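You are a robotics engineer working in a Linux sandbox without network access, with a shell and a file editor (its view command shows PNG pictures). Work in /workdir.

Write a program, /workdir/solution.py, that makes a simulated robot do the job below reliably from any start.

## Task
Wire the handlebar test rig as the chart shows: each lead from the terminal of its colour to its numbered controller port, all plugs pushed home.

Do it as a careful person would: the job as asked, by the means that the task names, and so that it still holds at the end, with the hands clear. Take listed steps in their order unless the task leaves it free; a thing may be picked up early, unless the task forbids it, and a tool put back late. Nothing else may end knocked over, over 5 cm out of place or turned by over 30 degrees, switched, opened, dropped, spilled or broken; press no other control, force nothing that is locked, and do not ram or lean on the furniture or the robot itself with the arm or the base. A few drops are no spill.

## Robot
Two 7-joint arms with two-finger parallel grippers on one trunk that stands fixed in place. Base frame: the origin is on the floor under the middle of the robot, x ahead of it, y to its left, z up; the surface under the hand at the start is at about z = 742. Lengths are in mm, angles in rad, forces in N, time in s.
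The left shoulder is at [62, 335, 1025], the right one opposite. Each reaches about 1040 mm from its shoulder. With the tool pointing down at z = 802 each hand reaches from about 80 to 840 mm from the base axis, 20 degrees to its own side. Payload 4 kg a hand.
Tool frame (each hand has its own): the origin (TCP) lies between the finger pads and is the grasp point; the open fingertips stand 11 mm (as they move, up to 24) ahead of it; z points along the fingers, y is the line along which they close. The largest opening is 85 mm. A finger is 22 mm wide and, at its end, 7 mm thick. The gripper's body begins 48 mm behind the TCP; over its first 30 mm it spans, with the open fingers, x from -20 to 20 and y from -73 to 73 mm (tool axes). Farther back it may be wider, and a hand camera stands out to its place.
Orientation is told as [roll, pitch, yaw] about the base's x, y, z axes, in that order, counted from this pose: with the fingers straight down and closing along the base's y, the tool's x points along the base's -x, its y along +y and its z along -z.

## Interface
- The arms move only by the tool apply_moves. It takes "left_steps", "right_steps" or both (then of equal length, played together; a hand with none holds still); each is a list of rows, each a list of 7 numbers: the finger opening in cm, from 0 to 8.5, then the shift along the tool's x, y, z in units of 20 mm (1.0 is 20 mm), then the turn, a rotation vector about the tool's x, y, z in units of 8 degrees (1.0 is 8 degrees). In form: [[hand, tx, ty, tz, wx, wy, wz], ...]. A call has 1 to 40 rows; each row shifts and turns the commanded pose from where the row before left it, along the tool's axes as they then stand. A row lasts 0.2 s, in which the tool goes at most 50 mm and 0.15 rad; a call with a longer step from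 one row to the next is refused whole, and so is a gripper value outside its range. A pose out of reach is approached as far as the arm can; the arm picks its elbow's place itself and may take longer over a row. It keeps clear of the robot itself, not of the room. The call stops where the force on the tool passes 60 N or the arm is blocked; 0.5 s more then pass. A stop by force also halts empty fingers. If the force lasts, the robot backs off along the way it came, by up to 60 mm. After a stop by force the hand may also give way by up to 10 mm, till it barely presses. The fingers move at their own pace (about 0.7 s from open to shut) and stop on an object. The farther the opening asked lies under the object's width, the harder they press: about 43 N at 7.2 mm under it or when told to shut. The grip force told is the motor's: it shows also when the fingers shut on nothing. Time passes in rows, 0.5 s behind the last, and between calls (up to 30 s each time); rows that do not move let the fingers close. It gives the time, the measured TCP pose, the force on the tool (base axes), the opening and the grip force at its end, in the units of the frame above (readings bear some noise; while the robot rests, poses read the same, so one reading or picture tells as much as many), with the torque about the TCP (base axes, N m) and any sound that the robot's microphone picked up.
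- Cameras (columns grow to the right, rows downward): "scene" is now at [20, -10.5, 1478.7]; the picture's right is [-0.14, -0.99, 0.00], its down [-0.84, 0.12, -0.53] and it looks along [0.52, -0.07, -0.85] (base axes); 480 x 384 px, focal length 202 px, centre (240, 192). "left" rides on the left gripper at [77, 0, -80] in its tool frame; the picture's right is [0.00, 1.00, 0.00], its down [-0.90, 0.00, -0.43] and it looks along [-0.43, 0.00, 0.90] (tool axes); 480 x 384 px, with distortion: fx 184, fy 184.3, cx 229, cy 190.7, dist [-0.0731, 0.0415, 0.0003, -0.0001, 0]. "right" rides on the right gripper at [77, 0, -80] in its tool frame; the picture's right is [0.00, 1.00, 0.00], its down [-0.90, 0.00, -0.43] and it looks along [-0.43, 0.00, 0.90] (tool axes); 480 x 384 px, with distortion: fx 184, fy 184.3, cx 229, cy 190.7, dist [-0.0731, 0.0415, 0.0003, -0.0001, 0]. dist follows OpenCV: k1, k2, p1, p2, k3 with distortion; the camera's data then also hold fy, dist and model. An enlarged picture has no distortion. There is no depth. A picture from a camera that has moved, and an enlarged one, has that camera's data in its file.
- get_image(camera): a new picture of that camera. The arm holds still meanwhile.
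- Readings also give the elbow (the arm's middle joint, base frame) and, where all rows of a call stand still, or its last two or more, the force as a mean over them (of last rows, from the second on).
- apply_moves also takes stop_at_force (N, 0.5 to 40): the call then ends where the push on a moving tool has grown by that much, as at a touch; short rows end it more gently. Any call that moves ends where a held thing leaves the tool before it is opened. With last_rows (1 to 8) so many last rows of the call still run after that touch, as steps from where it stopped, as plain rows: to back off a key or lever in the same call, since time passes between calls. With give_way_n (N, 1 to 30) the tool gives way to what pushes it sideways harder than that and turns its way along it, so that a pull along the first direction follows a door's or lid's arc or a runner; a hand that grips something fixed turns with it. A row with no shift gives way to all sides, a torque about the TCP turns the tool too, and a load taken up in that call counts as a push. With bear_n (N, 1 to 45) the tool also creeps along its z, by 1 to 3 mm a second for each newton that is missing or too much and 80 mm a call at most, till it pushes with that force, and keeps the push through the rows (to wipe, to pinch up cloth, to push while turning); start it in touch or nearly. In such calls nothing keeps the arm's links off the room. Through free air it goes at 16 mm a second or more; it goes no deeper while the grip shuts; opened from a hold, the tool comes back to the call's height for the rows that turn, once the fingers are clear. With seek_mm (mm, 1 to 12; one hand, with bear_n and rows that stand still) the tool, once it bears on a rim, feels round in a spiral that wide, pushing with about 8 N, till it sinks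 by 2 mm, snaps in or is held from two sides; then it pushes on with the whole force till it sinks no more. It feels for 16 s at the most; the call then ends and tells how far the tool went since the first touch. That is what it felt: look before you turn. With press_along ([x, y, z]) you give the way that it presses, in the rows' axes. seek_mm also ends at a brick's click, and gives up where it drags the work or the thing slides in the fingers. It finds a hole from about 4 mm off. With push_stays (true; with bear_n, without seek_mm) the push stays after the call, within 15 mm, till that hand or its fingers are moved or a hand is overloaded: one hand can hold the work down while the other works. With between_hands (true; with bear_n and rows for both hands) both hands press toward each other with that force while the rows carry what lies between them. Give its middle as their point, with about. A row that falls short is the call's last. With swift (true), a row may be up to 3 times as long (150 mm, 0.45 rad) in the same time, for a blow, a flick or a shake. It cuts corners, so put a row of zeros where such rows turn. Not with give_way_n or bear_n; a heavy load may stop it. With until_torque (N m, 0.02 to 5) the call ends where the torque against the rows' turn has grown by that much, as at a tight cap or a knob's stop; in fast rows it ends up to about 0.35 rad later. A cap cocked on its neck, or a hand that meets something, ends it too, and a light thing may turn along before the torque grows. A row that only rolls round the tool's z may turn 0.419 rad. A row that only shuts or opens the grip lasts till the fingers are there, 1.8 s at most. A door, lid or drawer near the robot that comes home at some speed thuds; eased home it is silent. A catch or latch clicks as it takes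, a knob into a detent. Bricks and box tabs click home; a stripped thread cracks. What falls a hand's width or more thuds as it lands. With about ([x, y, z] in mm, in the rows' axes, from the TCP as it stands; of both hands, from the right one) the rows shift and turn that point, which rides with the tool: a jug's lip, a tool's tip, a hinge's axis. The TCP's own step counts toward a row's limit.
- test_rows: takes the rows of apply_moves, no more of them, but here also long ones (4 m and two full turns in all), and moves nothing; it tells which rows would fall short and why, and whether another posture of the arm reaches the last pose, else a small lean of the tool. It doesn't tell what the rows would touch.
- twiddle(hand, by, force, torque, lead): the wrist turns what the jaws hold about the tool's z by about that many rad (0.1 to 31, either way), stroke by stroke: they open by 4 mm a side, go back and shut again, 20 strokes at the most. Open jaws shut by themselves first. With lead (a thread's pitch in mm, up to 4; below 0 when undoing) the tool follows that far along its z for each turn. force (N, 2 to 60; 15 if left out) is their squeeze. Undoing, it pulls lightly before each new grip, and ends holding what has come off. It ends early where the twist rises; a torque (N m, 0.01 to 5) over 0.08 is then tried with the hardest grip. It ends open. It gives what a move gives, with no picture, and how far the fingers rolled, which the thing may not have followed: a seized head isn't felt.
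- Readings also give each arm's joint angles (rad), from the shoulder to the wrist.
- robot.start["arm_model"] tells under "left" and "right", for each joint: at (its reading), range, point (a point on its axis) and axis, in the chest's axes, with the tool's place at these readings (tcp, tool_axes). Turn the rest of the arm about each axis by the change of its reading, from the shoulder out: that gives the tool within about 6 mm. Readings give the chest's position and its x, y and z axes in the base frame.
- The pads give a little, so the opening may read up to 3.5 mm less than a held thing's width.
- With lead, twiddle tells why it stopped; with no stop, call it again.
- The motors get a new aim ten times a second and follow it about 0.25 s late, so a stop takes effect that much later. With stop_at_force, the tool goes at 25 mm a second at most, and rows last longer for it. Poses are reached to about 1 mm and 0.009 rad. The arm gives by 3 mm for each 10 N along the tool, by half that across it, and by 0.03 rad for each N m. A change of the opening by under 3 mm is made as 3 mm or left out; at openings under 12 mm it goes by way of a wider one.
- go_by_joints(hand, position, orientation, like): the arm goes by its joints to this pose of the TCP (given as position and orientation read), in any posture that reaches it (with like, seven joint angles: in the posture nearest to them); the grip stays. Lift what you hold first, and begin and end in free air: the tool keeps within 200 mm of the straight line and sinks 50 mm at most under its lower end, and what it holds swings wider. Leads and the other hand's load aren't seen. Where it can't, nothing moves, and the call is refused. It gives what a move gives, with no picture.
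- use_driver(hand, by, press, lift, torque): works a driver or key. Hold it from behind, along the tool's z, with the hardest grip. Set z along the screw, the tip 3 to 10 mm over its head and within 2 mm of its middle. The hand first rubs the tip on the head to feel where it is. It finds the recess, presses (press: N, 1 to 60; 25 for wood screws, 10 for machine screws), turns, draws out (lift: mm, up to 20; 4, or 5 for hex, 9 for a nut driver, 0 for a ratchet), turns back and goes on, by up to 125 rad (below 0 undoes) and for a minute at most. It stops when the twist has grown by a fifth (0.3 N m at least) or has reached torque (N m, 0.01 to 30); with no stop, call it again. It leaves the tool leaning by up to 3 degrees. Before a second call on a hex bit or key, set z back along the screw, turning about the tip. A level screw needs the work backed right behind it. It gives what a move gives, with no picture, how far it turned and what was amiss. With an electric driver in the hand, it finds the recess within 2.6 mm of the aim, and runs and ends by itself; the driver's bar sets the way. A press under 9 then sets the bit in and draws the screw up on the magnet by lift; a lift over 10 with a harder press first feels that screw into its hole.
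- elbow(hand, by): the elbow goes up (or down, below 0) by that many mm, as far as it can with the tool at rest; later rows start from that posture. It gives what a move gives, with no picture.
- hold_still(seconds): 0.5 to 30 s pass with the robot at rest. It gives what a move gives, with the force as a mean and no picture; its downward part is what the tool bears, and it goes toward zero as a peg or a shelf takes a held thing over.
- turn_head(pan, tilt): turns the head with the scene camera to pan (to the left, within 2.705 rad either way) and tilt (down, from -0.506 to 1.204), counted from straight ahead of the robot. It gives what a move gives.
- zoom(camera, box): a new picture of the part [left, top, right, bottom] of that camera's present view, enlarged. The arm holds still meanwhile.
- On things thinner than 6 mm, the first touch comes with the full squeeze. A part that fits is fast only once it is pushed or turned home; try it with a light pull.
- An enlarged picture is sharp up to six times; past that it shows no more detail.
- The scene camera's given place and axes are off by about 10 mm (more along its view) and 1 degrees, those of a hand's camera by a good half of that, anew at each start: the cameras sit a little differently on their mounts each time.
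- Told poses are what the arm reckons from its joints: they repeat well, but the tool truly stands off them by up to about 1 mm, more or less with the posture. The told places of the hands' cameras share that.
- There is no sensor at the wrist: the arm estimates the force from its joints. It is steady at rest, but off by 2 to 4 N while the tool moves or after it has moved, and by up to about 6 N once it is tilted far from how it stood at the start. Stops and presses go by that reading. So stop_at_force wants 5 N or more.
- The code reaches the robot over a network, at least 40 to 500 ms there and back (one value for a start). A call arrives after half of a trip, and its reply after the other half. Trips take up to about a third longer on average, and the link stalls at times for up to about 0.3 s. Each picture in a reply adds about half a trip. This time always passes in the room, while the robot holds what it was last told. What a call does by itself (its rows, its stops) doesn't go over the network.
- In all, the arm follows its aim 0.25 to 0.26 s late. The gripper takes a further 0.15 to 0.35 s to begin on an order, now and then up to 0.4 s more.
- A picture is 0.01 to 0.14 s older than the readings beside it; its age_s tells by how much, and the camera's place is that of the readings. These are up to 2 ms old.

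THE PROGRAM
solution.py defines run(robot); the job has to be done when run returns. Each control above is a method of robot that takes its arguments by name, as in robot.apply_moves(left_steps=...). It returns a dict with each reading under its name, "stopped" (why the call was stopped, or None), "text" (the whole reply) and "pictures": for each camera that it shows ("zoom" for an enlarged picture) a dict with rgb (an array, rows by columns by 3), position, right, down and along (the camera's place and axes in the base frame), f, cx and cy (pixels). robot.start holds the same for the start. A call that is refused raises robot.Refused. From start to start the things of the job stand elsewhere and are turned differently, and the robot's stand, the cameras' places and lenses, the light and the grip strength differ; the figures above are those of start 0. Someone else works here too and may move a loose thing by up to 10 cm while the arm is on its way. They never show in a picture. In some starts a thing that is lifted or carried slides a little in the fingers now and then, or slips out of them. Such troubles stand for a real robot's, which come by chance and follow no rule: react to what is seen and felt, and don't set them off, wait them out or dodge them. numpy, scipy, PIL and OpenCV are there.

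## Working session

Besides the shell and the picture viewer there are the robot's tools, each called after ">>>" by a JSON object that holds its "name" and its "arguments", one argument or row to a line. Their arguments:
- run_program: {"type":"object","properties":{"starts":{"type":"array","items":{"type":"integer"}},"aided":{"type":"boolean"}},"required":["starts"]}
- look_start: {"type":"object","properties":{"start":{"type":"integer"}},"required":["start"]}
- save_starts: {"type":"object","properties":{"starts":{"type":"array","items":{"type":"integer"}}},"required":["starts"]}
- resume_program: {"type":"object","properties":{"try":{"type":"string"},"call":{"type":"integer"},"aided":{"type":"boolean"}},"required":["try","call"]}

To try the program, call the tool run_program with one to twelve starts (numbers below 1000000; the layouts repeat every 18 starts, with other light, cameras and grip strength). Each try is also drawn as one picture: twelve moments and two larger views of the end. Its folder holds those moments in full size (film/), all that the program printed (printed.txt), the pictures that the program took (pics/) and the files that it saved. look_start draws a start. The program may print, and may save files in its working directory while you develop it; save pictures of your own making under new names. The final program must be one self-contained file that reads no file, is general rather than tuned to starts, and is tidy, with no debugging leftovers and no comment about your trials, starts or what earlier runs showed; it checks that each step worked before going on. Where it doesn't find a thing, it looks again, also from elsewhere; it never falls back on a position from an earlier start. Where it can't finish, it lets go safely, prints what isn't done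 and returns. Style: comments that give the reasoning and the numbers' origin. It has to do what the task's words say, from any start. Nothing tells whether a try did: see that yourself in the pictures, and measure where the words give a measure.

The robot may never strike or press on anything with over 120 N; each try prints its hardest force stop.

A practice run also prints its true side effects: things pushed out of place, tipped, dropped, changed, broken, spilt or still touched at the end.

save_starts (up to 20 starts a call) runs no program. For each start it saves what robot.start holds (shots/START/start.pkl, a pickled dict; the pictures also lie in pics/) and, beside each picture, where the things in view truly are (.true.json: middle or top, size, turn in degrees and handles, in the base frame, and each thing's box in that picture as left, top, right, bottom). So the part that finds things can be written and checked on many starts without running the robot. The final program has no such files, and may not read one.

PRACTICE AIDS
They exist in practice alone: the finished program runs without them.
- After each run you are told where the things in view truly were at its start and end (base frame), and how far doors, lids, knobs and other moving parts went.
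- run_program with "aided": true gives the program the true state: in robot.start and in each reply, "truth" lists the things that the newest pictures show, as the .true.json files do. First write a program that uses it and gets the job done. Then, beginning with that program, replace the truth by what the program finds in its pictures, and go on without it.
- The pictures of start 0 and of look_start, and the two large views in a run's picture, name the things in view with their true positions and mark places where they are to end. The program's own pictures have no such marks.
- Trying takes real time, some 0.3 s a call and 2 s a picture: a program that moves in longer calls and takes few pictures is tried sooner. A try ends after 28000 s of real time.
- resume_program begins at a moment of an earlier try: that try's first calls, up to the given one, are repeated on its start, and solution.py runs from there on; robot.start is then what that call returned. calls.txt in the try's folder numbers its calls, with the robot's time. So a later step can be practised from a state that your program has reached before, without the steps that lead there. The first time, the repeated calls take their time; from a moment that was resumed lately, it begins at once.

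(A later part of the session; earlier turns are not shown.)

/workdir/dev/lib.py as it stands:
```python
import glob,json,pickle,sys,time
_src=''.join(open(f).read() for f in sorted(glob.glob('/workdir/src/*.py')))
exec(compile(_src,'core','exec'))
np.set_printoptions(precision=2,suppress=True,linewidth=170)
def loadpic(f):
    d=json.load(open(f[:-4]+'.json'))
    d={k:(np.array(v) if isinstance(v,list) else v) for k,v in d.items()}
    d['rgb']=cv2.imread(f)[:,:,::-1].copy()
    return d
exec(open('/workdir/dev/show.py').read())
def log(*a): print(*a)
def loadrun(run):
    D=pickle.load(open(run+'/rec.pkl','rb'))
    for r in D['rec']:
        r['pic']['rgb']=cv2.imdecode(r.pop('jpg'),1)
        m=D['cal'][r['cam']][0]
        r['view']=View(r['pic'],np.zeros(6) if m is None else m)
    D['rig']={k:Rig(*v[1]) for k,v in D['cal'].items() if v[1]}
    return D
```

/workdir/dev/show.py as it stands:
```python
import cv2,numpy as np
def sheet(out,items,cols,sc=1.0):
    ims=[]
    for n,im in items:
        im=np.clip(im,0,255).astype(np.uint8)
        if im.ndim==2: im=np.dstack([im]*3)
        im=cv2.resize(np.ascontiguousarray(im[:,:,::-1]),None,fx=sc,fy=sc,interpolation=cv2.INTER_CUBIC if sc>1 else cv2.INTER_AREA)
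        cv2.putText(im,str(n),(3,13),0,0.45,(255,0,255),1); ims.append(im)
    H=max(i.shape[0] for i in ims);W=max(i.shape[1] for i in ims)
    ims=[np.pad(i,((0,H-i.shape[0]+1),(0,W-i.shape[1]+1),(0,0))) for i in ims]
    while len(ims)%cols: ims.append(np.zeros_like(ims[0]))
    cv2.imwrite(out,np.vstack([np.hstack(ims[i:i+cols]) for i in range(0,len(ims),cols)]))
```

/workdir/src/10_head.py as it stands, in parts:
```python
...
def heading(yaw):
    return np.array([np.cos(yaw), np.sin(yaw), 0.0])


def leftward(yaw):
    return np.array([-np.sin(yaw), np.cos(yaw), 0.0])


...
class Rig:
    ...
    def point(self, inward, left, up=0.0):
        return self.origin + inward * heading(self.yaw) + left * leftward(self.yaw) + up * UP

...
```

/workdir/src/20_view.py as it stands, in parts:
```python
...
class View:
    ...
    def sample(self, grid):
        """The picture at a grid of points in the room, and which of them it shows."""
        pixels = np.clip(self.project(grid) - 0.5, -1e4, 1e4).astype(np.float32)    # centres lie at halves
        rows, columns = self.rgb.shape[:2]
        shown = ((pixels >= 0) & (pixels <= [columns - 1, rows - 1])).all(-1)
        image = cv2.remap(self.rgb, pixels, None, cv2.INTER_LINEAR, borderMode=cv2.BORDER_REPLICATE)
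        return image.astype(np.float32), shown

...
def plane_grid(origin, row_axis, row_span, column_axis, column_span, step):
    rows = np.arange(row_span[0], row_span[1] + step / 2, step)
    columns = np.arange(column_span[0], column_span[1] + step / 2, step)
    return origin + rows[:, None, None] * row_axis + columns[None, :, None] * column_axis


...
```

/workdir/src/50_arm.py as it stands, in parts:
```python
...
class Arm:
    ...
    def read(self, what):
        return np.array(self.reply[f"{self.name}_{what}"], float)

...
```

```bash
cd /workdir && python3 dev/lg.py -t runs/015_start{43,45,48,49}
```

```text
##### runs/015_start43
[36] white white left 0
  seat? white -2.50 2 0.95 1 1
[58] white 3 right 0
[82] blue blue right 0 |[-102.39 131.75] -6.81 1 |grip 1 12.0 |h [-1.82 2.77] -1.52 miss 0.19 |[92] stopped [-98.71 9.42 53.8 ] [3.2 2.5 -2.4] |[92] TROUBLE blue the hand was stopped on its way |[95] stopped [-101.81 9.83 51.9 ] [5.5 2.5 -2.7]
[102] green 4 right 0
[124] green green left 0
[148] STOP stopped in row 2 (left hand): it sank and bears again, or is held from two sides; the commanded pose is now the measured one |seek 7.06 None stopped in row 2 (left hand): it sank and bears again, or is held from two sides; the commanded pose is now the measured one |h [0.4 -3.84] -19.94 miss 0.42 own 0.99 |h [-0.22 -1.18] -13.74 miss 0.53 |[151] TROUBLE green the plug sits badly in the fingers
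[161] green green left 0
[185] STOP stopped in row 2 (left hand): it sank and bears again, or is held from two sides; the commanded pose is now the measured one |seek 7.04 None stopped in row 2 (left hand): it sank and bears again, or is held from two sides; the commanded pose is now the measured one |h [0.81 -2.72] -15.18 miss 0.50 own 0.99 |h [-0.02 -0.96] -10.76 miss 0.68 |push 3.7@7 4.5@14 6.2@21 7.2@29 10.5@31! 10.6@34
  seat? green -2.50 0 0.48 1 1
[201] red red right 35
[225] red 1 right 0
[251] yellow yellow right 0
[274] yellow 5 right 0
[297] blue blue right 0 |[-89.78 23.83] -9.79 0.73 |brush [1.53 8.87] -0 |grip 1 12.0 |h [-1.95 1.43] -1.48 miss 5.52 |back out |[309] stopped [-109.8 27.13 -11.4 ] [3.4 -1.5 1.1] |[309] TROUBLE blue the hand was stopped on its way
[313] STOP stopped in row 5 (right hand): the arm was blocked; the commanded pose is now the measured one
[316] === tow blue right 0 6 [-153.29 33.71 -36. ] [-56.57 56.57 0. ] |cord 1.40 2.9
[326] STOP stopped in row 5 (right hand): the force on the tool passed its limit at 64 N (the readings are from after the stop); the commanded pose is now the measured one
  seat? green 2.50 2 0.61 1 1
[331] INSPECT green 2
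[332] blue blue right 0
  seat? green 2.50 -1 0.60 1 1
[361] INSPECT green 2
[362] blue 2 left 0
##### runs/015_start45
[36] white white left 0
[58] white 3 right 0
[81] blue blue right 0 |[-88.88 160.95] 2.98 1 |grip 0.99 12.0 |h [0.48 1.15] -0.55 miss 0.67 |[91] stopped [-90.12 1.53 53.29] [4.7 4.7 -1.5] |[91] TROUBLE blue the hand was stopped on its way |[94] stopped [-94.82 2.52 51.89] [8.1 5.7 -2. ]
[101] green 4 left 20 |[-66.56 265.04] -8.60 0.90 |brush [13.49 -11.14] 0.08 |grip 1.08 12.0 |h [0.13 0.4 ] 0.02 miss 0.10 own 0.77 |back out |[115] stopped [-89.46 4.18 48.18] [0.4 3.2 -0.8] |[115] TROUBLE green the hand was stopped on its way |[118] stopped [-91.36 5.88 51.18] [1.5 1.4 -0.3]
[125] red red right 35
[148] red 1 right 0
[174] yellow yellow right 0
[197] yellow 5 right 0
[220] blue blue right 0
[247] blue 2 left 0
[273] === tow green left 3.14 63 [-162.22 228.62 -36. ] [-25. 43.3 0. ] |cord 0.18 3.2
[285] green 4 right 0 |[-54.36 12.73] -36.42 1 |brush [-16.9 12.47] 0.29 |high 7.59 |[293] TROUBLE green the fingers came down on something
[299] === tow green left 3.14 49 [-223.28 201. -36. ] [-43.3 25. 0. ] |cord 1.18 2.8
[311] green 4 right 0 |[-95.53 45.55] -40 0.80 |brush [8.82 -3.49] 0.29 |high 11.39 |[319] TROUBLE green the fingers came down on something
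[325] green 4 right 0 |[-94.89 45.86] -37.02 0.76 |brush [6.01 2.98] 0.29 |high 9.49 |[333] TROUBLE green the fingers came down on something
[339] === tow green left 0 36 [-255.04 161.4 -36. ] [-31.06 115.91 0. ] |cord -0.02 3.2
[351] green 4 right 0
[377] green green left 0
##### runs/015_start48
[32] go_by_joints refused
[37] white white left 0
  seat? white -2.50 1 0.98 1 1
[60] white 3 right 0
[84] blue blue right 0 |[-117.82 159.42] -13.02 0.93 |grip 0.73 11.9 |h [0.28 0.58] -0.44 miss 0.36 |[94] stopped [-108.14 23.38 51.73] [3.7 2. -1.5] |[94] TROUBLE blue the hand was stopped on its way |[97] stopped [-111.84 23.47 51.83] [6.5 4.3 0.1]
[102] STOP stopped in row 5 (right hand): the arm was blocked; the commanded pose is now the measured one
[103] STOP stopped (right hand): the force on the tool passed its limit at 68 N (the readings are from after the stop); the commanded pose is now the measured one
  seat? 3 -3 -1 0.51 0.98 0.38
[105] blue blue right 0 |[-104.79 22.99] -13.61 1 |high 13.73 |[110] TROUBLE blue the fingers came down on something
[114] STOP stopped in row 5 (right hand): the arm was blocked; the commanded pose is now the measured one
[117] === tow blue right 0 7 [-156.15 37.92 -36. ] [-77.27 -20.71 0. ] |cord 0.03 3.1
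[129] blue blue right 0
[151] blue 2 left 35
[178] red red right 20
[200] red 1 right 0 |[-130.14 -151.66] -75.82 1 |brush [-2.17 -3.64] -0.47 |high 11.53 |[208] TROUBLE red the fingers came down on something
[214] red 1 right 0 |[-130.82 -149.82] -79.40 1 |brush [0.55 -2.95] -0.47 |high 12.23 |[222] TROUBLE red the fingers came down on something
[228] === tow red right 0 8 [-135.61 -89.16 -36. ] [-69.28 40. 0. ] |cord -0.27 2.0 |[233] TROUBLE red the fingers did not close on the cord
[239] green 4 right 0
[261] green green left 20
[284] yellow yellow right 0
[311] yellow 5 right 0 |[-102.41 -61.51] 0.60 0.81 |brush [15.06 -5.84] -0.27 |high 9.13 |[319] TROUBLE yellow the fingers came down on something
[325] yellow 5 right 0 |[-102.42 -62.58] -0.60 0.78 |brush [5.97 -3.06] -0.27 |grip 0.83 11.9 |h [2.42 -15.98] -20.96 miss 0.28 own 0.59 |[336] TROUBLE yellow the plug is not cleanly in the fingers
[342] === tow yellow right 0 17 [-203.34 -77.84 -36. ] [-60. -103.92 0. ] |cord 0.13 3.1
[354] yellow 5 right 0
[381] red 1 right 0 |[-145.19 -132.03] -114.98 1 |brush [0. 0.] -0.17 |grip 0.83 12.9 |h [0.08 -1.43] 9.41 miss 0.16 |back out |[395] stopped [-105.21 5.28 50.33] [3.3 -4. -0.6] |[395] TROUBLE red the hand was stopped on its way |[398] stopped [-134.38 -12.76 51.23] [3.9 -3.8 -0.1]
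[403] STOP stopped in row 5 (right hand): the force on the tool passed its limit at 60 N (the readings are from after the stop); the commanded pose is now the measured one |[406] TROUBLE red the cord lies free nowhere
[408] red 1 right 0
##### runs/015_start49
[36] white white left 0
[59] white 3 right 0
[82] blue blue right 0 |[-136.99 132.79] -9.19 0.92 |brush [19.21 6.01] -0.33 |grip 2.17 12.5 |h [-0.08 0.28] -3.54 miss 0.15 |back out |[94] stopped [-152.56 132.29 -11.43] [4.2 0.1 0.4] |[94] TROUBLE blue the hand was stopped on its way
[98] STOP stopped in row 6 (right hand): the arm was blocked; the commanded pose is now the measured one
[101] blue blue right 0 |[-145.82 131.43] -8 0.94 |brush [14.85 -2.09] 1.17 |high 12.37 |[109] TROUBLE blue the fingers came down on something
[115] === tow blue left 0 6 [-195.59 136.41 -36. ] [-80. 0. 0.] |cord 0.25 2.9
[127] blue blue right 0
[149] blue 2 left 0 |[-126.82 205.9 ] 58.98 1 |brush [7.71 -4.64] 0.25 |grip 1.95 13.1 |h [-0.87 1.01] 4.48 miss 0.69 own 0.98 |back out |[161] stopped [-131.45 197.43 -14.25] [3.2 3.7 -0.7] |[161] TROUBLE blue the hand was stopped on its way
[167] blue 2 left 0
[193] red red right 35
[216] red 1 right 0
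[243] === tow yellow right 0 3 [-83.73 -125.57 -36. ] [-35.36 35.36 0. ] |cord -0.23 2.9
[255] yellow yellow right 0
[278] yellow 5 right 0
[301] green 4 left 20
[325] green green left 0
```

```bash
cd /workdir && cat > dev/raw.py <<'E'
# raw pictures of a run between two call numbers: raw.py RUN lo hi [RUN lo hi ...]
exec(open('dev/lib.py').read())
A=sys.argv[1:]; items=[]
for run,lo,hi in zip(A[::3],A[1::3],A[2::3]):
    D=loadrun(run); rig=D['rig']['scene']; R=[r for r in D['rec'] if int(lo)<=r['n']<=int(hi)]
    for r in R:
        items.append(('%s %d %s'%(run.split('start')[1],r['n'],r['who'][2]),r['pic']['rgb']))
sheet('v/a.png',items,4,0.85 if len(items)>8 else 1.0)
E
python3 dev/raw.py runs/015_start118 82 137
```

```text
(no output)
```

View /workdir/v/a.png

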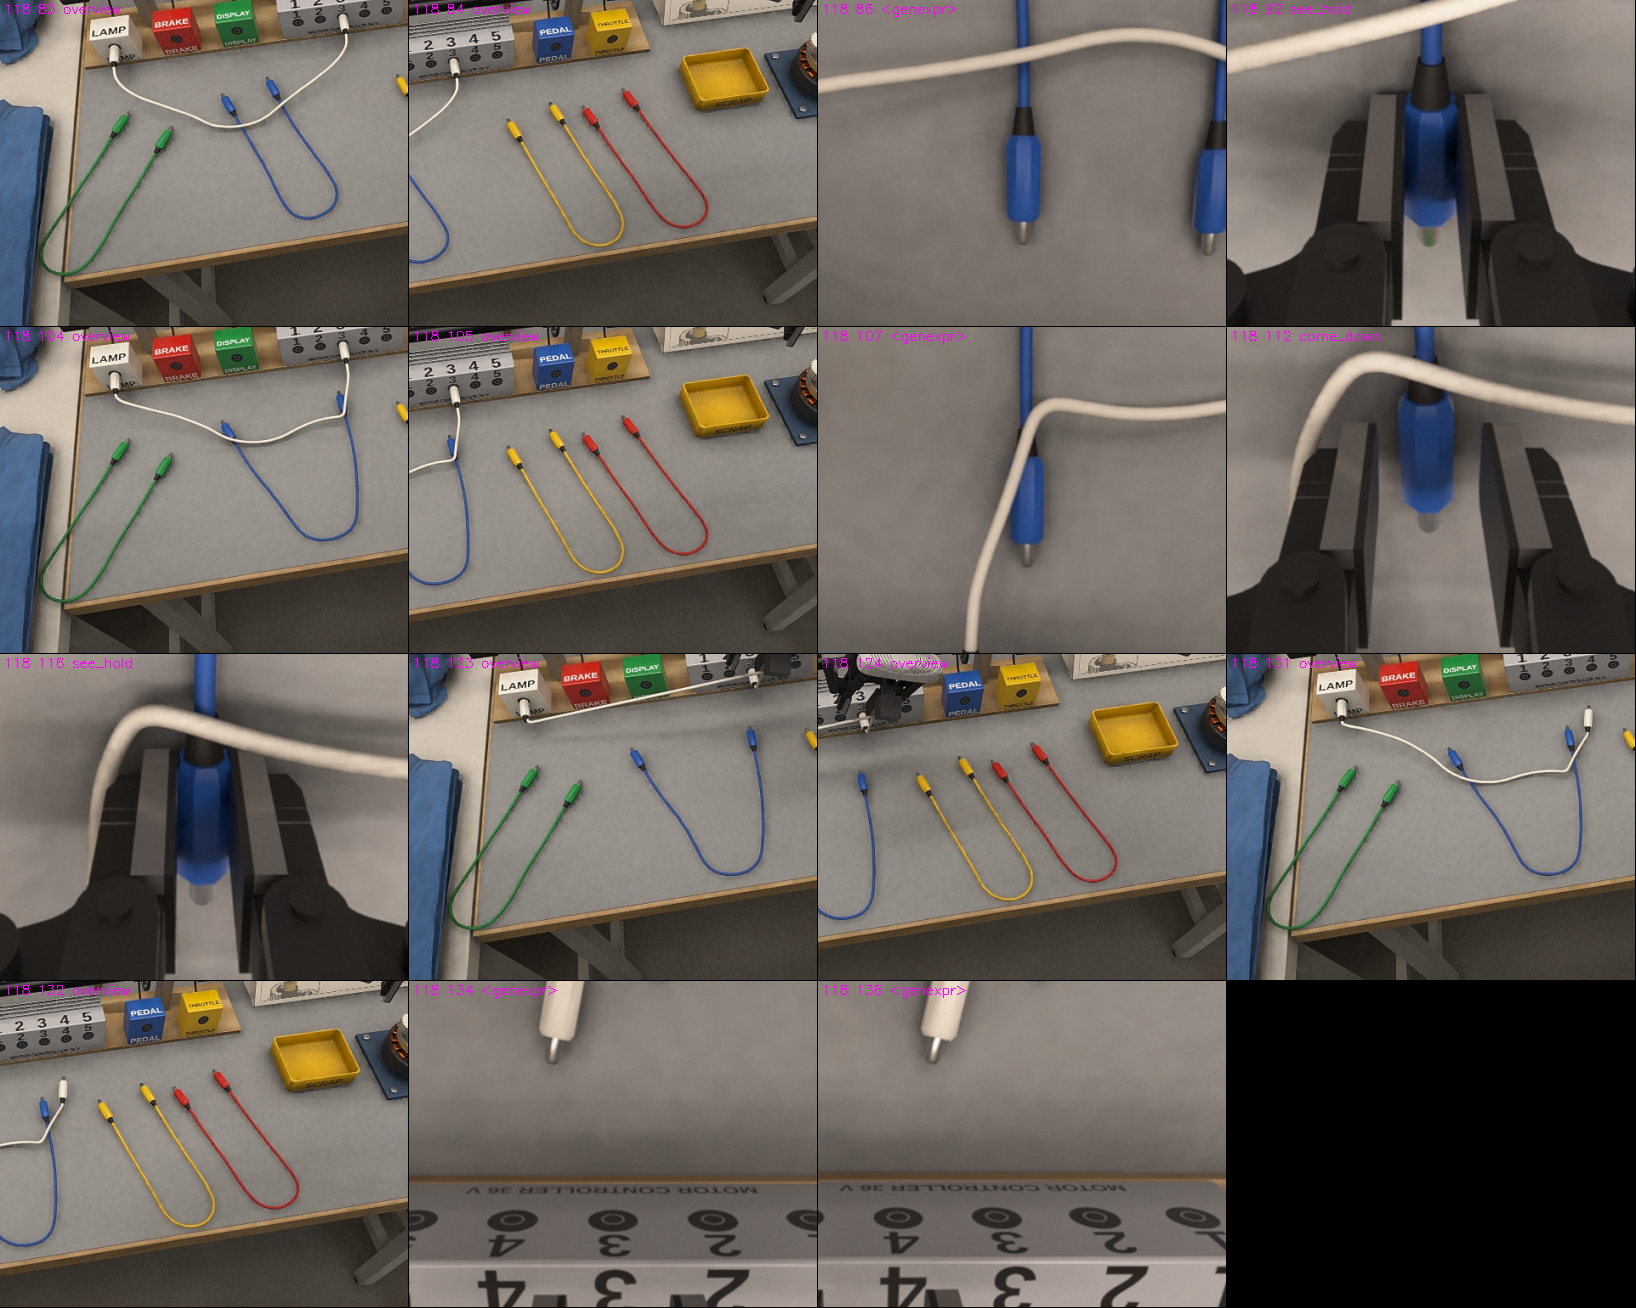

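```bash
cd /workdir && cat > dev/ov2.py <<'E'
# overviews at given call numbers: ov2.py START:n,n ...   (run prefix in $R)
exec(open('dev/lib.py').read())
import os
def ortho(views,rig,ahead=(-400,30),across=(-460,470),step=1.0,z=6):
    grid=plane_grid(rig.point(0,0,z-42),-heading(rig.yaw),(-ahead[1],-ahead[0]),-leftward(rig.yaw),(-across[1],-across[0]),step)
    out=np.zeros(grid.shape,np.float32)
    for v in views:
        im,sh=v.sample(grid); out[sh]=im[sh]
    return out
items=[]
for a in sys.argv[1:]:
    s,ns=a.split(':'); D=loadrun('runs/%s_start%s'%(os.environ['R'],s)); rig=D['rig']['scene']
    ov=[r for r in D['rec'] if 'overview' in r['who'] and 'bench_views' in r['who']]
    pairs=list(zip(ov[::2],ov[1::2]))
    if ns=='all': sel=pairs
    elif '-' in ns: sel=[p for p in pairs if int(ns.split('-')[0])<=p[1]['n']<=int(ns.split('-')[1])]
    else: sel=[min(pairs,key=lambda p:abs(p[1]['n']-int(n))) for n in ns.split(',')]
    for x,y in sel: items.append(('%s %d'%(s,y['n']),ortho([x['view'],y['view']],rig)))
cols=int(os.environ.get('C',3))
sheet('v/a.png',items,cols,1700/cols/931)
E
R=015 C=4 python3 dev/ov2.py 48:117,129 49:115,127 43:316,330 49:243,255 118:365,377 4:144,156 42:276,288 48:342,354 4:999 42:999 49:999 39:999 36:36,999 48:999 118:999
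```

```text
(no output)
```

View /workdir/v/a.png

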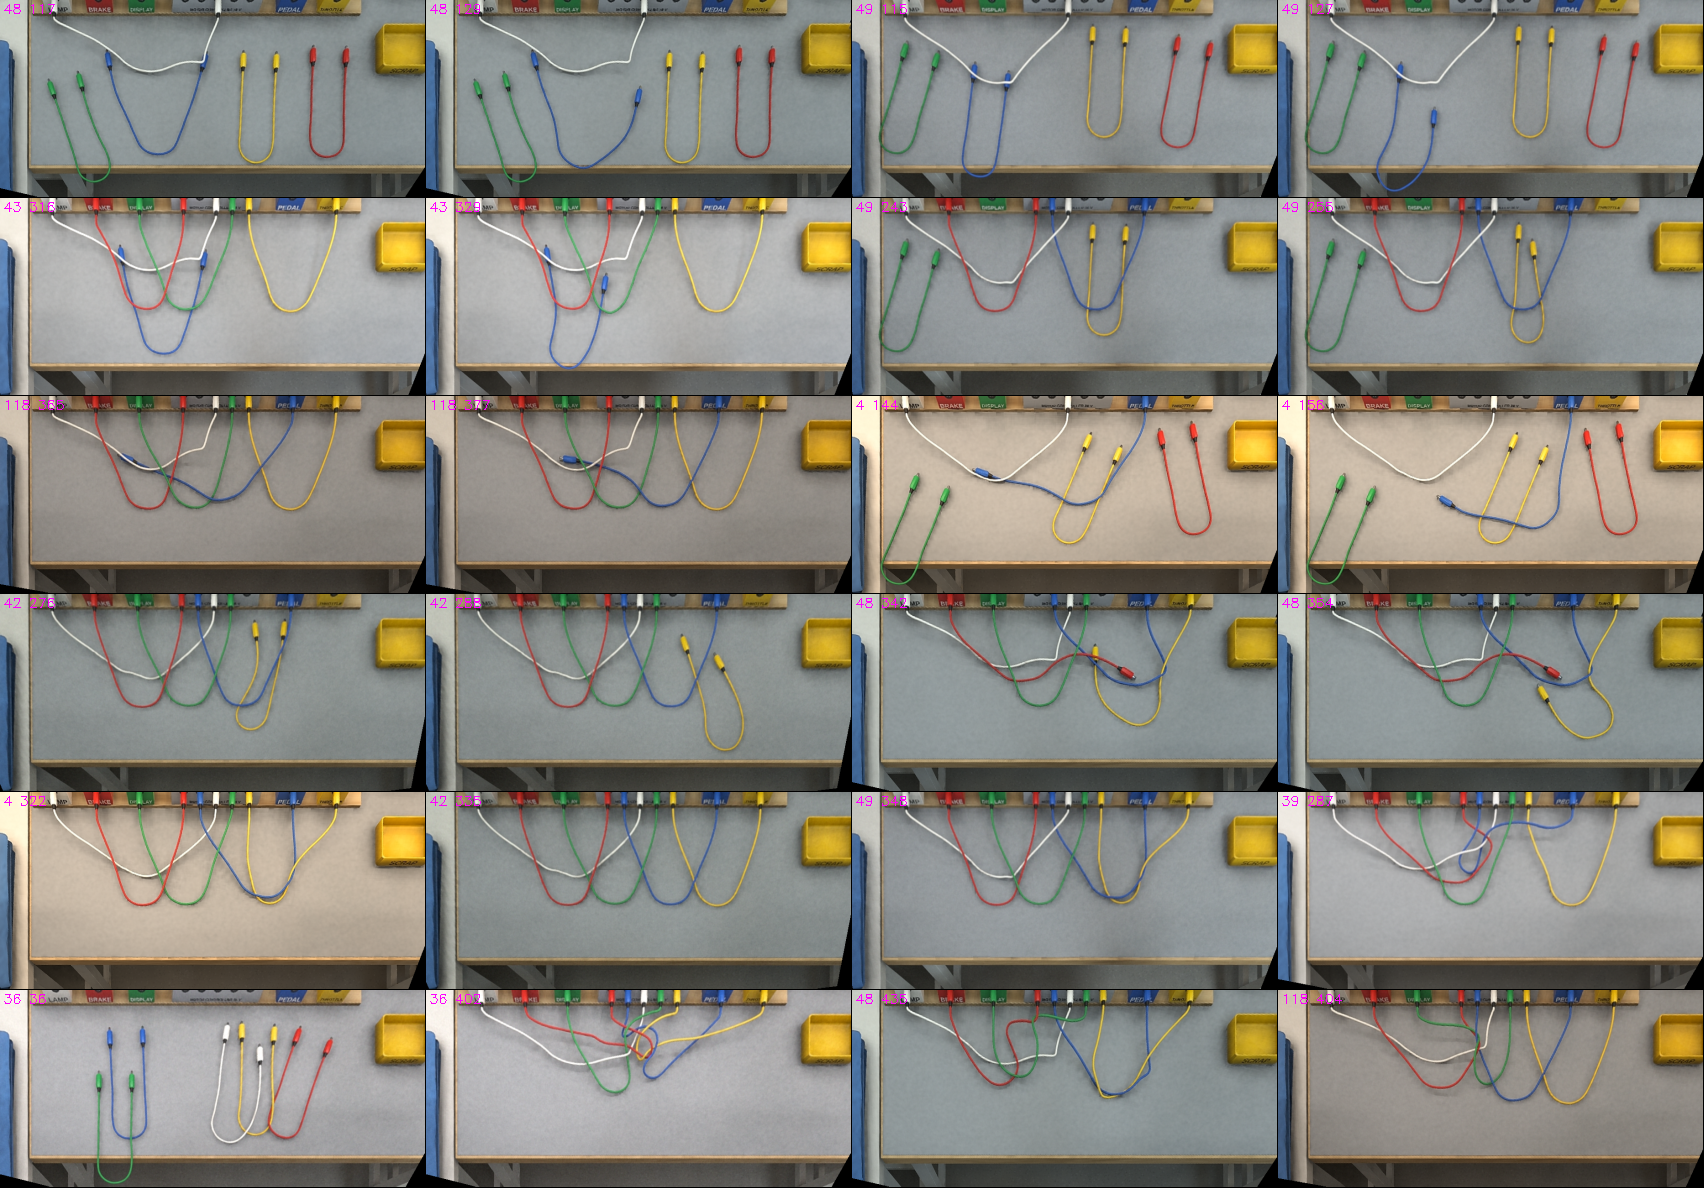

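```bash
cd /workdir && wc -l src/*.py && cat mk.sh && cat src/10_head.py src/20_view.py
```

```text
   90 src/10_head.py
   86 src/20_view.py
  142 src/30_rig.py
  246 src/40_leads.py
  204 src/50_arm.py
  262 src/60_hand.py
  340 src/70_job.py
 1370 total
#!/bin/bash
# mk.sh        : debug build;  mk.sh final : the program alone;  mk.sh FILE : debug build plus FILE
cd /workdir
if [ "$1" = final ]; then cat src/*.py | grep -v '#D$' > solution.py
else cat src/*.py dev/debug.py $1 > solution.py; fi
python3 -m py_compile solution.py; date
"""Wires the handlebar test rig as its chart shows.

The head camera finds the rig and reads the chart. All three cameras are then calibrated on the
rig's ten sockets, whose spacing is known. After that one step is repeated: look at the whole
bench, check the plugs that are in, and take the next loose plug to its socket. Each plug is
found again from close above before it is gripped, and measured between the fingers before it
is pushed in. Every step starts from fresh pictures, so a plug that slips or a lead that someone
moves is simply found again.

Lengths are in mm, angles in rad, forces in N. The sizes of rig, bench and leads were measured
in the cameras' pictures; those of the robot come from its description.
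"""
import itertools
from collections import Counter
from contextlib import suppress
from dataclasses import dataclass

import cv2
import numpy as np
from scipy import ndimage
from scipy.optimize import least_squares
from scipy.spatial.transform import Rotation

SIDE = {"left": 1, "right": -1}
UP = np.array([0.0, 0.0, 1.0])
BENCH_GUESS = 742.0         # the height given for the surface; only the first search uses it

# The sockets stand in one level row on the rig's front; this is how far each is left of port 3.
TERMINALS = {"white": 340.0, "red": 250.0, "green": 160.0, "blue": -160.0, "yellow": -250.0}
PORTS = {1: 68.0, 2: 34.0, 3: 0.0, 4: -34.0, 5: -68.0}
SOCKETS = {**TERMINALS, **PORTS}
COLOURS = tuple(TERMINALS)
SOCKET_HEIGHT = 42.0        # above the bench
SOCKET_RADIUS = 8.0         # of the dark disc round the hole

# A plug, along its axis from the middle of its body: steel pin, coloured body, black boot, cord.
PIN_TIP, BODY_FRONT, BODY_REAR, BOOT_END = 24.0, 14.0, -14.5, -24.0
PLUG_RADIUS = 6.0
HOME = PIN_TIP - BODY_FRONT     # how deep the pin is in when the body meets the socket
CORD_LENGTH = 420.0


class Trouble(Exception):
    """A step did not work out."""


class Missing(Trouble):
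    """A closer look shows no plug where one seemed to lie."""


def heading(yaw):
    return np.array([np.cos(yaw), np.sin(yaw), 0.0])


def leftward(yaw):
    return np.array([-np.sin(yaw), np.cos(yaw), 0.0])


def bearing(vector):
    return np.arctan2(vector[1], vector[0])


def wrap(angle):
    return (angle + np.pi) % (2 * np.pi) - np.pi


def apart(a, b):
    """The distance between points as seen from above."""
    return np.linalg.norm(a[..., :2] - b[..., :2], axis=-1)


@dataclass
class Rig:
    """Where the rig stands: the mouth of port 3, and the way that plugs go in.
    Its own coordinates are (inward, left, up); the leads lie at negative `inward`."""
    origin: np.ndarray
    yaw: float

    def point(self, inward, left, up=0.0):
        return self.origin + inward * heading(self.yaw) + left * leftward(self.yaw) + up * UP

    def socket(self, name):
        return self.point(0.0, SOCKETS[name])

    def local(self, points):
        return (points - self.origin) @ np.array([heading(self.yaw), leftward(self.yaw), UP]).T

    @property
    def bench(self):
        return self.origin[2] - SOCKET_HEIGHT


# ---------------------------------------------------------------- pictures

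class View:
    """A picture with its camera. `mount` corrects the told place: a shift and a rotation
    vector, both in the camera's own axes, so that it holds wherever the camera goes."""

    def __init__(self, picture, mount=np.zeros(6)):
        self.picture = picture
        self.rgb = picture["rgb"]
        told = np.array([picture["right"], picture["down"], picture["along"]], float)
        self.position = picture["position"] + mount[:3] @ told
        self.axes = Rotation.from_rotvec(mount[3:]).as_matrix() @ told
        self.focal = np.array([picture["f"], picture.get("fy", picture["f"])])
        self.centre = np.array([picture["cx"], picture["cy"]])
        self.dist = np.array(picture.get("dist", np.zeros(5)), float)

    def project(self, points):
        """Pixels of points in the room, by OpenCV's lens model."""
        local = (points - self.position) @ self.axes.T
        depth = np.maximum(local[..., 2], 1e-3)
        x, y = local[..., 0] / depth, local[..., 1] / depth
        k1, k2, p1, p2, k3 = self.dist
        r2 = x * x + y * y
        radial = 1 + r2 * (k1 + r2 * (k2 + r2 * k3))
        bent = np.stack([x * radial + 2 * p1 * x * y + p2 * (r2 + 2 * x * x),
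                         y * radial + 2 * p2 * x * y + p1 * (r2 + 2 * y * y)], -1)
        return bent * self.focal + self.centre

    def onto_level(self, points, z):
        """Where the lines of sight through these points meet the level z."""
        sight = points - self.position
        return self.position + sight * (z - self.position[2]) / sight[..., 2:]

    def sample(self, grid):
        """The picture at a grid of points in the room, and which of them it shows."""
        pixels = np.clip(self.project(grid) - 0.5, -1e4, 1e4).astype(np.float32)    # centres lie at halves
        rows, columns = self.rgb.shape[:2]
        shown = ((pixels >= 0) & (pixels <= [columns - 1, rows - 1])).all(-1)
        image = cv2.remap(self.rgb, pixels, None, cv2.INTER_LINEAR, borderMode=cv2.BORDER_REPLICATE)
        return image.astype(np.float32), shown

    def zoom_box(self, points):
        """The smallest box of the picture's shape that holds the points; six times at the most."""
        pixels = self.project(np.reshape(points, (-1, 3)))
        size = np.array(self.rgb.shape[1::-1], float)
        half = size * np.clip((np.ptp(pixels, axis=0) / size).max(), 1 / 6, 1) / 2
        middle = np.clip((pixels.min(0) + pixels.max(0)) / 2, half, size - half)
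        return [int(round(v)) for v in (*(middle - half), *(middle + half))]


def plane_grid(origin, row_axis, row_span, column_axis, column_span, step):
    rows = np.arange(row_span[0], row_span[1] + step / 2, step)
    columns = np.arange(column_span[0], column_span[1] + step / 2, step)
    return origin + rows[:, None, None] * row_axis + columns[None, :, None] * column_axis


def ramp(value, low, high):
    """A soft threshold: 0 at `low`, 1 at `high`."""
    return np.clip((value - low) / (high - low), 0.0, 1.0).astype(np.float32)


def balanced(image, where):
    """Takes out the colour cast: bench, wall and chart are grey, and they fill most of a view."""
    pixels = image[where]
    top = pixels.max(-1)
    grey = pixels[(top > 50) & (top < 250) & (pixels.min(-1) > 0.6 * top)]
    if len(grey) < 50:
        return image
    cast = np.median(grey / grey.mean(-1, keepdims=True), axis=0)
    return image / cast.astype(np.float32)


def hues(image):
    """How surely (0 to 1) each pixel has each of the four strong colours. All tests are shares
    of the brightest channel, so that shadows don't matter; the 12 keeps grain in the black
    parts out. Each ramp lies between the grey bench and the lead's own colour."""
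    red, green, blue = np.moveaxis(image, -1, 0)
    top = image.max(-1) + 12.0
    return {
        "red": ramp((red - np.maximum(green, blue)) / top, 0.15, 0.40) * ramp(green / top, 0.65, 0.5),
        "yellow": ramp((np.minimum(red, green) - blue) / top, 0.20, 0.45) * ramp(green / top, 0.45, 0.6),
        "green": ramp((green - np.maximum(red, blue)) / top, 0.08, 0.25),
        "blue": ramp((blue - np.maximum(red, green)) / top, 0.10, 0.28),
    }
```

```bash
cd /workdir && cat src/30_rig.py
```

```text
# ---------------------------------------------------------------- finding the rig

def rough_rig(view):
    """Finds the rig, to a few cm, by the pattern of its four coloured terminal blocks; or None."""
    step = 5.0
    level = np.array([0.0, 0.0, BENCH_GUESS + SOCKET_HEIGHT])
    best_score, best = 0.0, None
    for yaw in np.radians(np.arange(-30, 31, 2)):
        grid = plane_grid(level, heading(yaw), (250, 1000), leftward(yaw), (-900, 900), step)
        image, shown = view.sample(grid)
        score = 1.0
        for colour, strength in hues(balanced(image, shown)).items():
            # A block covers about 45 x 65 mm of this view; wider things of its colour cancel out.
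            block = cv2.blur(strength * shown, (9, 13))
            beside = cv2.blur(strength * shown, (33, 13))
            score = score * np.roll(np.clip(block - beside, 0.02, 1), -int(TERMINALS[colour] / step), axis=1)
        row, column = np.unravel_index(score.argmax(), score.shape)
        if score[row, column] > best_score:
            # The blocks' tops make them seem some 15 mm behind their sockets.
            best_score, best = score[row, column], Rig(grid[row, column] - 15 * heading(yaw), yaw)
    return best if best_score ** 0.25 > 0.12 else None      # one hidden block is borne, two are not


def dark_discs(view, rig):
    """Points on the rig's front plane where the picture shows a disc like a socket's."""
    step = 0.5
    grid = plane_grid(rig.origin, UP, (-60, 60), leftward(rig.yaw), (-320, 410), step)
    image, shown = view.sample(grid)
    light = cv2.GaussianBlur(np.log(image.max(-1) + 10), (0, 0), 1.0)

    # Normalised correlation with a dark disc that has a faint metal ring round its hole.
    radius = np.hypot(*np.mgrid[-21:22, -21:22]) * step
    pattern = ramp(radius, SOCKET_RADIUS - 1, SOCKET_RADIUS + 1) + 0.3 * np.exp(-(radius - 3.5) ** 2)
    inside = (radius < SOCKET_RADIUS + 2.5).astype(np.float32)
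    inside /= inside.sum()
    pattern = (pattern - (pattern * inside).sum()).astype(np.float32)
    spread = cv2.filter2D(light ** 2, -1, inside) - cv2.filter2D(light, -1, inside) ** 2
    match = cv2.filter2D(light, -1, pattern * inside) / np.sqrt((spread + 1e-3) * (pattern ** 2 * inside).sum())
    match *= ndimage.minimum_filter(shown, len(pattern))
    peaks = np.argwhere((match > 0.6) & (match == ndimage.maximum_filter(match, 21)))

    # The rim is then found along 48 spokes. An oval is fitted, since the plane is known only
    # roughly; a rim that strays from it by 0.3 mm is that of a letter or of a half-hidden disc.
    turn = np.linspace(0, 2 * np.pi, 48, endpoint=False)
    oval = np.stack([np.ones_like(turn), np.sin(turn), np.cos(turn), np.sin(2 * turn), np.cos(2 * turn)], 1)
    reach = np.arange(SOCKET_RADIUS - 2.5, SOCKET_RADIUS + 2.6, 0.125) / step
    discs = []
    for row, column in peaks.astype(float):
        for _ in range(3):
            spokes = ndimage.map_coordinates(
                light, [row + np.outer(np.sin(turn), reach), column + np.outer(np.cos(turn), reach)], order=1)
            rise = np.gradient(spokes, axis=1)
            rise = np.maximum(rise - 0.5 * rise.max(1, keepdims=True), 0) + 1e-9
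            edge = (rise * reach).sum(1) / rise.sum(1)
            fit = np.linalg.lstsq(oval, edge, rcond=None)[0]
            row, column = row + fit[1], column + fit[2]
        if (edge - oval @ fit).std() * step < 0.3:
            discs.append(grid[0, 0] + step * (row * UP + column * leftward(rig.yaw)))
    return np.array(discs).reshape(-1, 3)


def find_sockets(view, rig, doubt):
    """{socket: pixel}, for a rig whose place is known to within `doubt`. Every pair of discs is
    tried as every pair of sockets, and the pairing that explains most discs wins. The ports
    repeat every 34 mm, so a tie counts as not found."""
    discs = dark_discs(view, rig)
    flat = rig.local(view.onto_level(discs, rig.origin[2]))
    spots = flat[:, 1] + 1j * flat[:, 0]        # as complex numbers, one factor turns and scales
    names = sorted(SOCKETS, key=SOCKETS.get)
    places = np.array([SOCKETS[name] for name in names])
    pairings = set()
    for i, j in itertools.permutations(range(len(spots)), 2):
        for a, b in itertools.combinations(range(len(places)), 2):
            stretch = (spots[j] - spots[i]) / (places[b] - places[a])
            if abs(stretch - 1) > 0.2 or abs(spots[i] - places[a]) > doubt:
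                continue
            miss = np.abs((spots[i] + stretch * (places - places[a]))[:, None] - spots)
            pairings.add(tuple((k, miss[k].argmin()) for k in range(len(places)) if miss[k].min() < 3.0))
    ranked = sorted(pairings, key=len, reverse=True)
    if not ranked or len(ranked[0]) < (3 if doubt < PORTS[2] / 2 else 4):
        return {}
    if any(len(other) == len(ranked[0]) and not set(other) & set(ranked[0]) for other in ranked[1:]):
        return {}
    return {names[k]: view.project(discs[i]) for k, i in ranked[0]}


def adjust(sightings, rig, rig_doubt, mount_doubt):
    """The camera's mount and the rig's place that best explain the sockets seen, and the miss
    that is left. sightings: [(picture, {socket: pixel})]."""
    def misses(x):
        moved = Rig(rig.origin + x[6:9], rig.yaw + x[9])
        out = []
        for picture, seen in sightings:
            view = View(picture, x[:6])
            points = np.array([moved.socket(name) for name in seen])
            scale = np.linalg.norm(points - view.position, axis=1, keepdims=True) / view.focal
            out.append(((view.project(points) - list(seen.values())) * scale).ravel())
        return np.concatenate(out)

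    # A disc is found to about 0.3 mm. A mount is said to be off by a degree for each 10 mm
    # (hence 570 mm a radian); the rig's turn shows over its half length of 300 mm.
    noise = 0.3
    doubt = np.repeat([mount_doubt, mount_doubt / 570, rig_doubt, rig_doubt / 300], [3, 3, 3, 1])
    x = least_squares(lambda x: np.r_[misses(x) / noise, x / doubt], np.zeros(10),
                      x_scale=doubt, loss="soft_l1", f_scale=2.0).x
    return x[:6], Rig(rig.origin + x[6:9], rig.yaw + x[9]), np.sqrt(np.mean(misses(x) ** 2))


def read_chart(view, rig):
    """{colour: port}, or None. Each coloured line on the chart runs level to the circle of its
    port, and the circles count from the top. The white line doesn't show on the paper, so white
    has the row in which there is a circle but no line."""
    # The chart stands about 170 mm behind the sockets; this is its plane, seen from the front.
    grid = plane_grid(rig.point(170, 0), -UP, (-450, 0), -leftward(rig.yaw), (-330, 330), 1.5)
    image, shown = view.sample(grid)
    ends = {}
    for colour, strength in hues(balanced(image, shown)).items():
        parts, _ = ndimage.label(ndimage.binary_closing(strength * shown > 0.5, np.ones((1, 5))))
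        # A label with its line is the one flat patch of its colour over 120 mm (80 cells) long.
        lines = [(k + 1, columns) for k, (rows, columns) in enumerate(ndimage.find_objects(parts))
                 if columns.stop - columns.start > max(80, 3 * (rows.stop - rows.start))]
        if len(lines) != 1:
            return None
        label, end = lines[0][0], lines[0][1].stop
        ends[colour] = np.array([np.nonzero(parts[:, end - 8:end] == label)[0].mean(), end])
    heights = np.sort([end[0] for end in ends.values()])
    pitch = np.median(np.diff(heights))         # at most one of the three gaps is a double one
    rows = {colour: int(round((end[0] - heights[0]) / max(pitch, 1))) for colour, end in ends.items()}
    if pitch < 10 or len(set(rows.values())) < 4 or max(rows.values()) > 4:
        return None
    slope, first = np.polyfit(list(rows.values()), list(ends.values()), 1)

    def circle(row):
        y, x = first + row * slope
        return cv2.getRectSubPix(image.min(-1), (int(pitch), int(0.8 * pitch)), (x + 0.45 * pitch, y)).ravel()

    typical = np.mean([circle(row) for row in rows.values()], axis=0)
    free = [row for row in range(max(rows.values()) - 4, 5) if row not in rows.values()]
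    rows["white"] = max(free, key=lambda row: np.corrcoef(circle(row), typical)[0, 1])
    return {colour: row - min(rows.values()) + 1 for colour, row in rows.items()}
```

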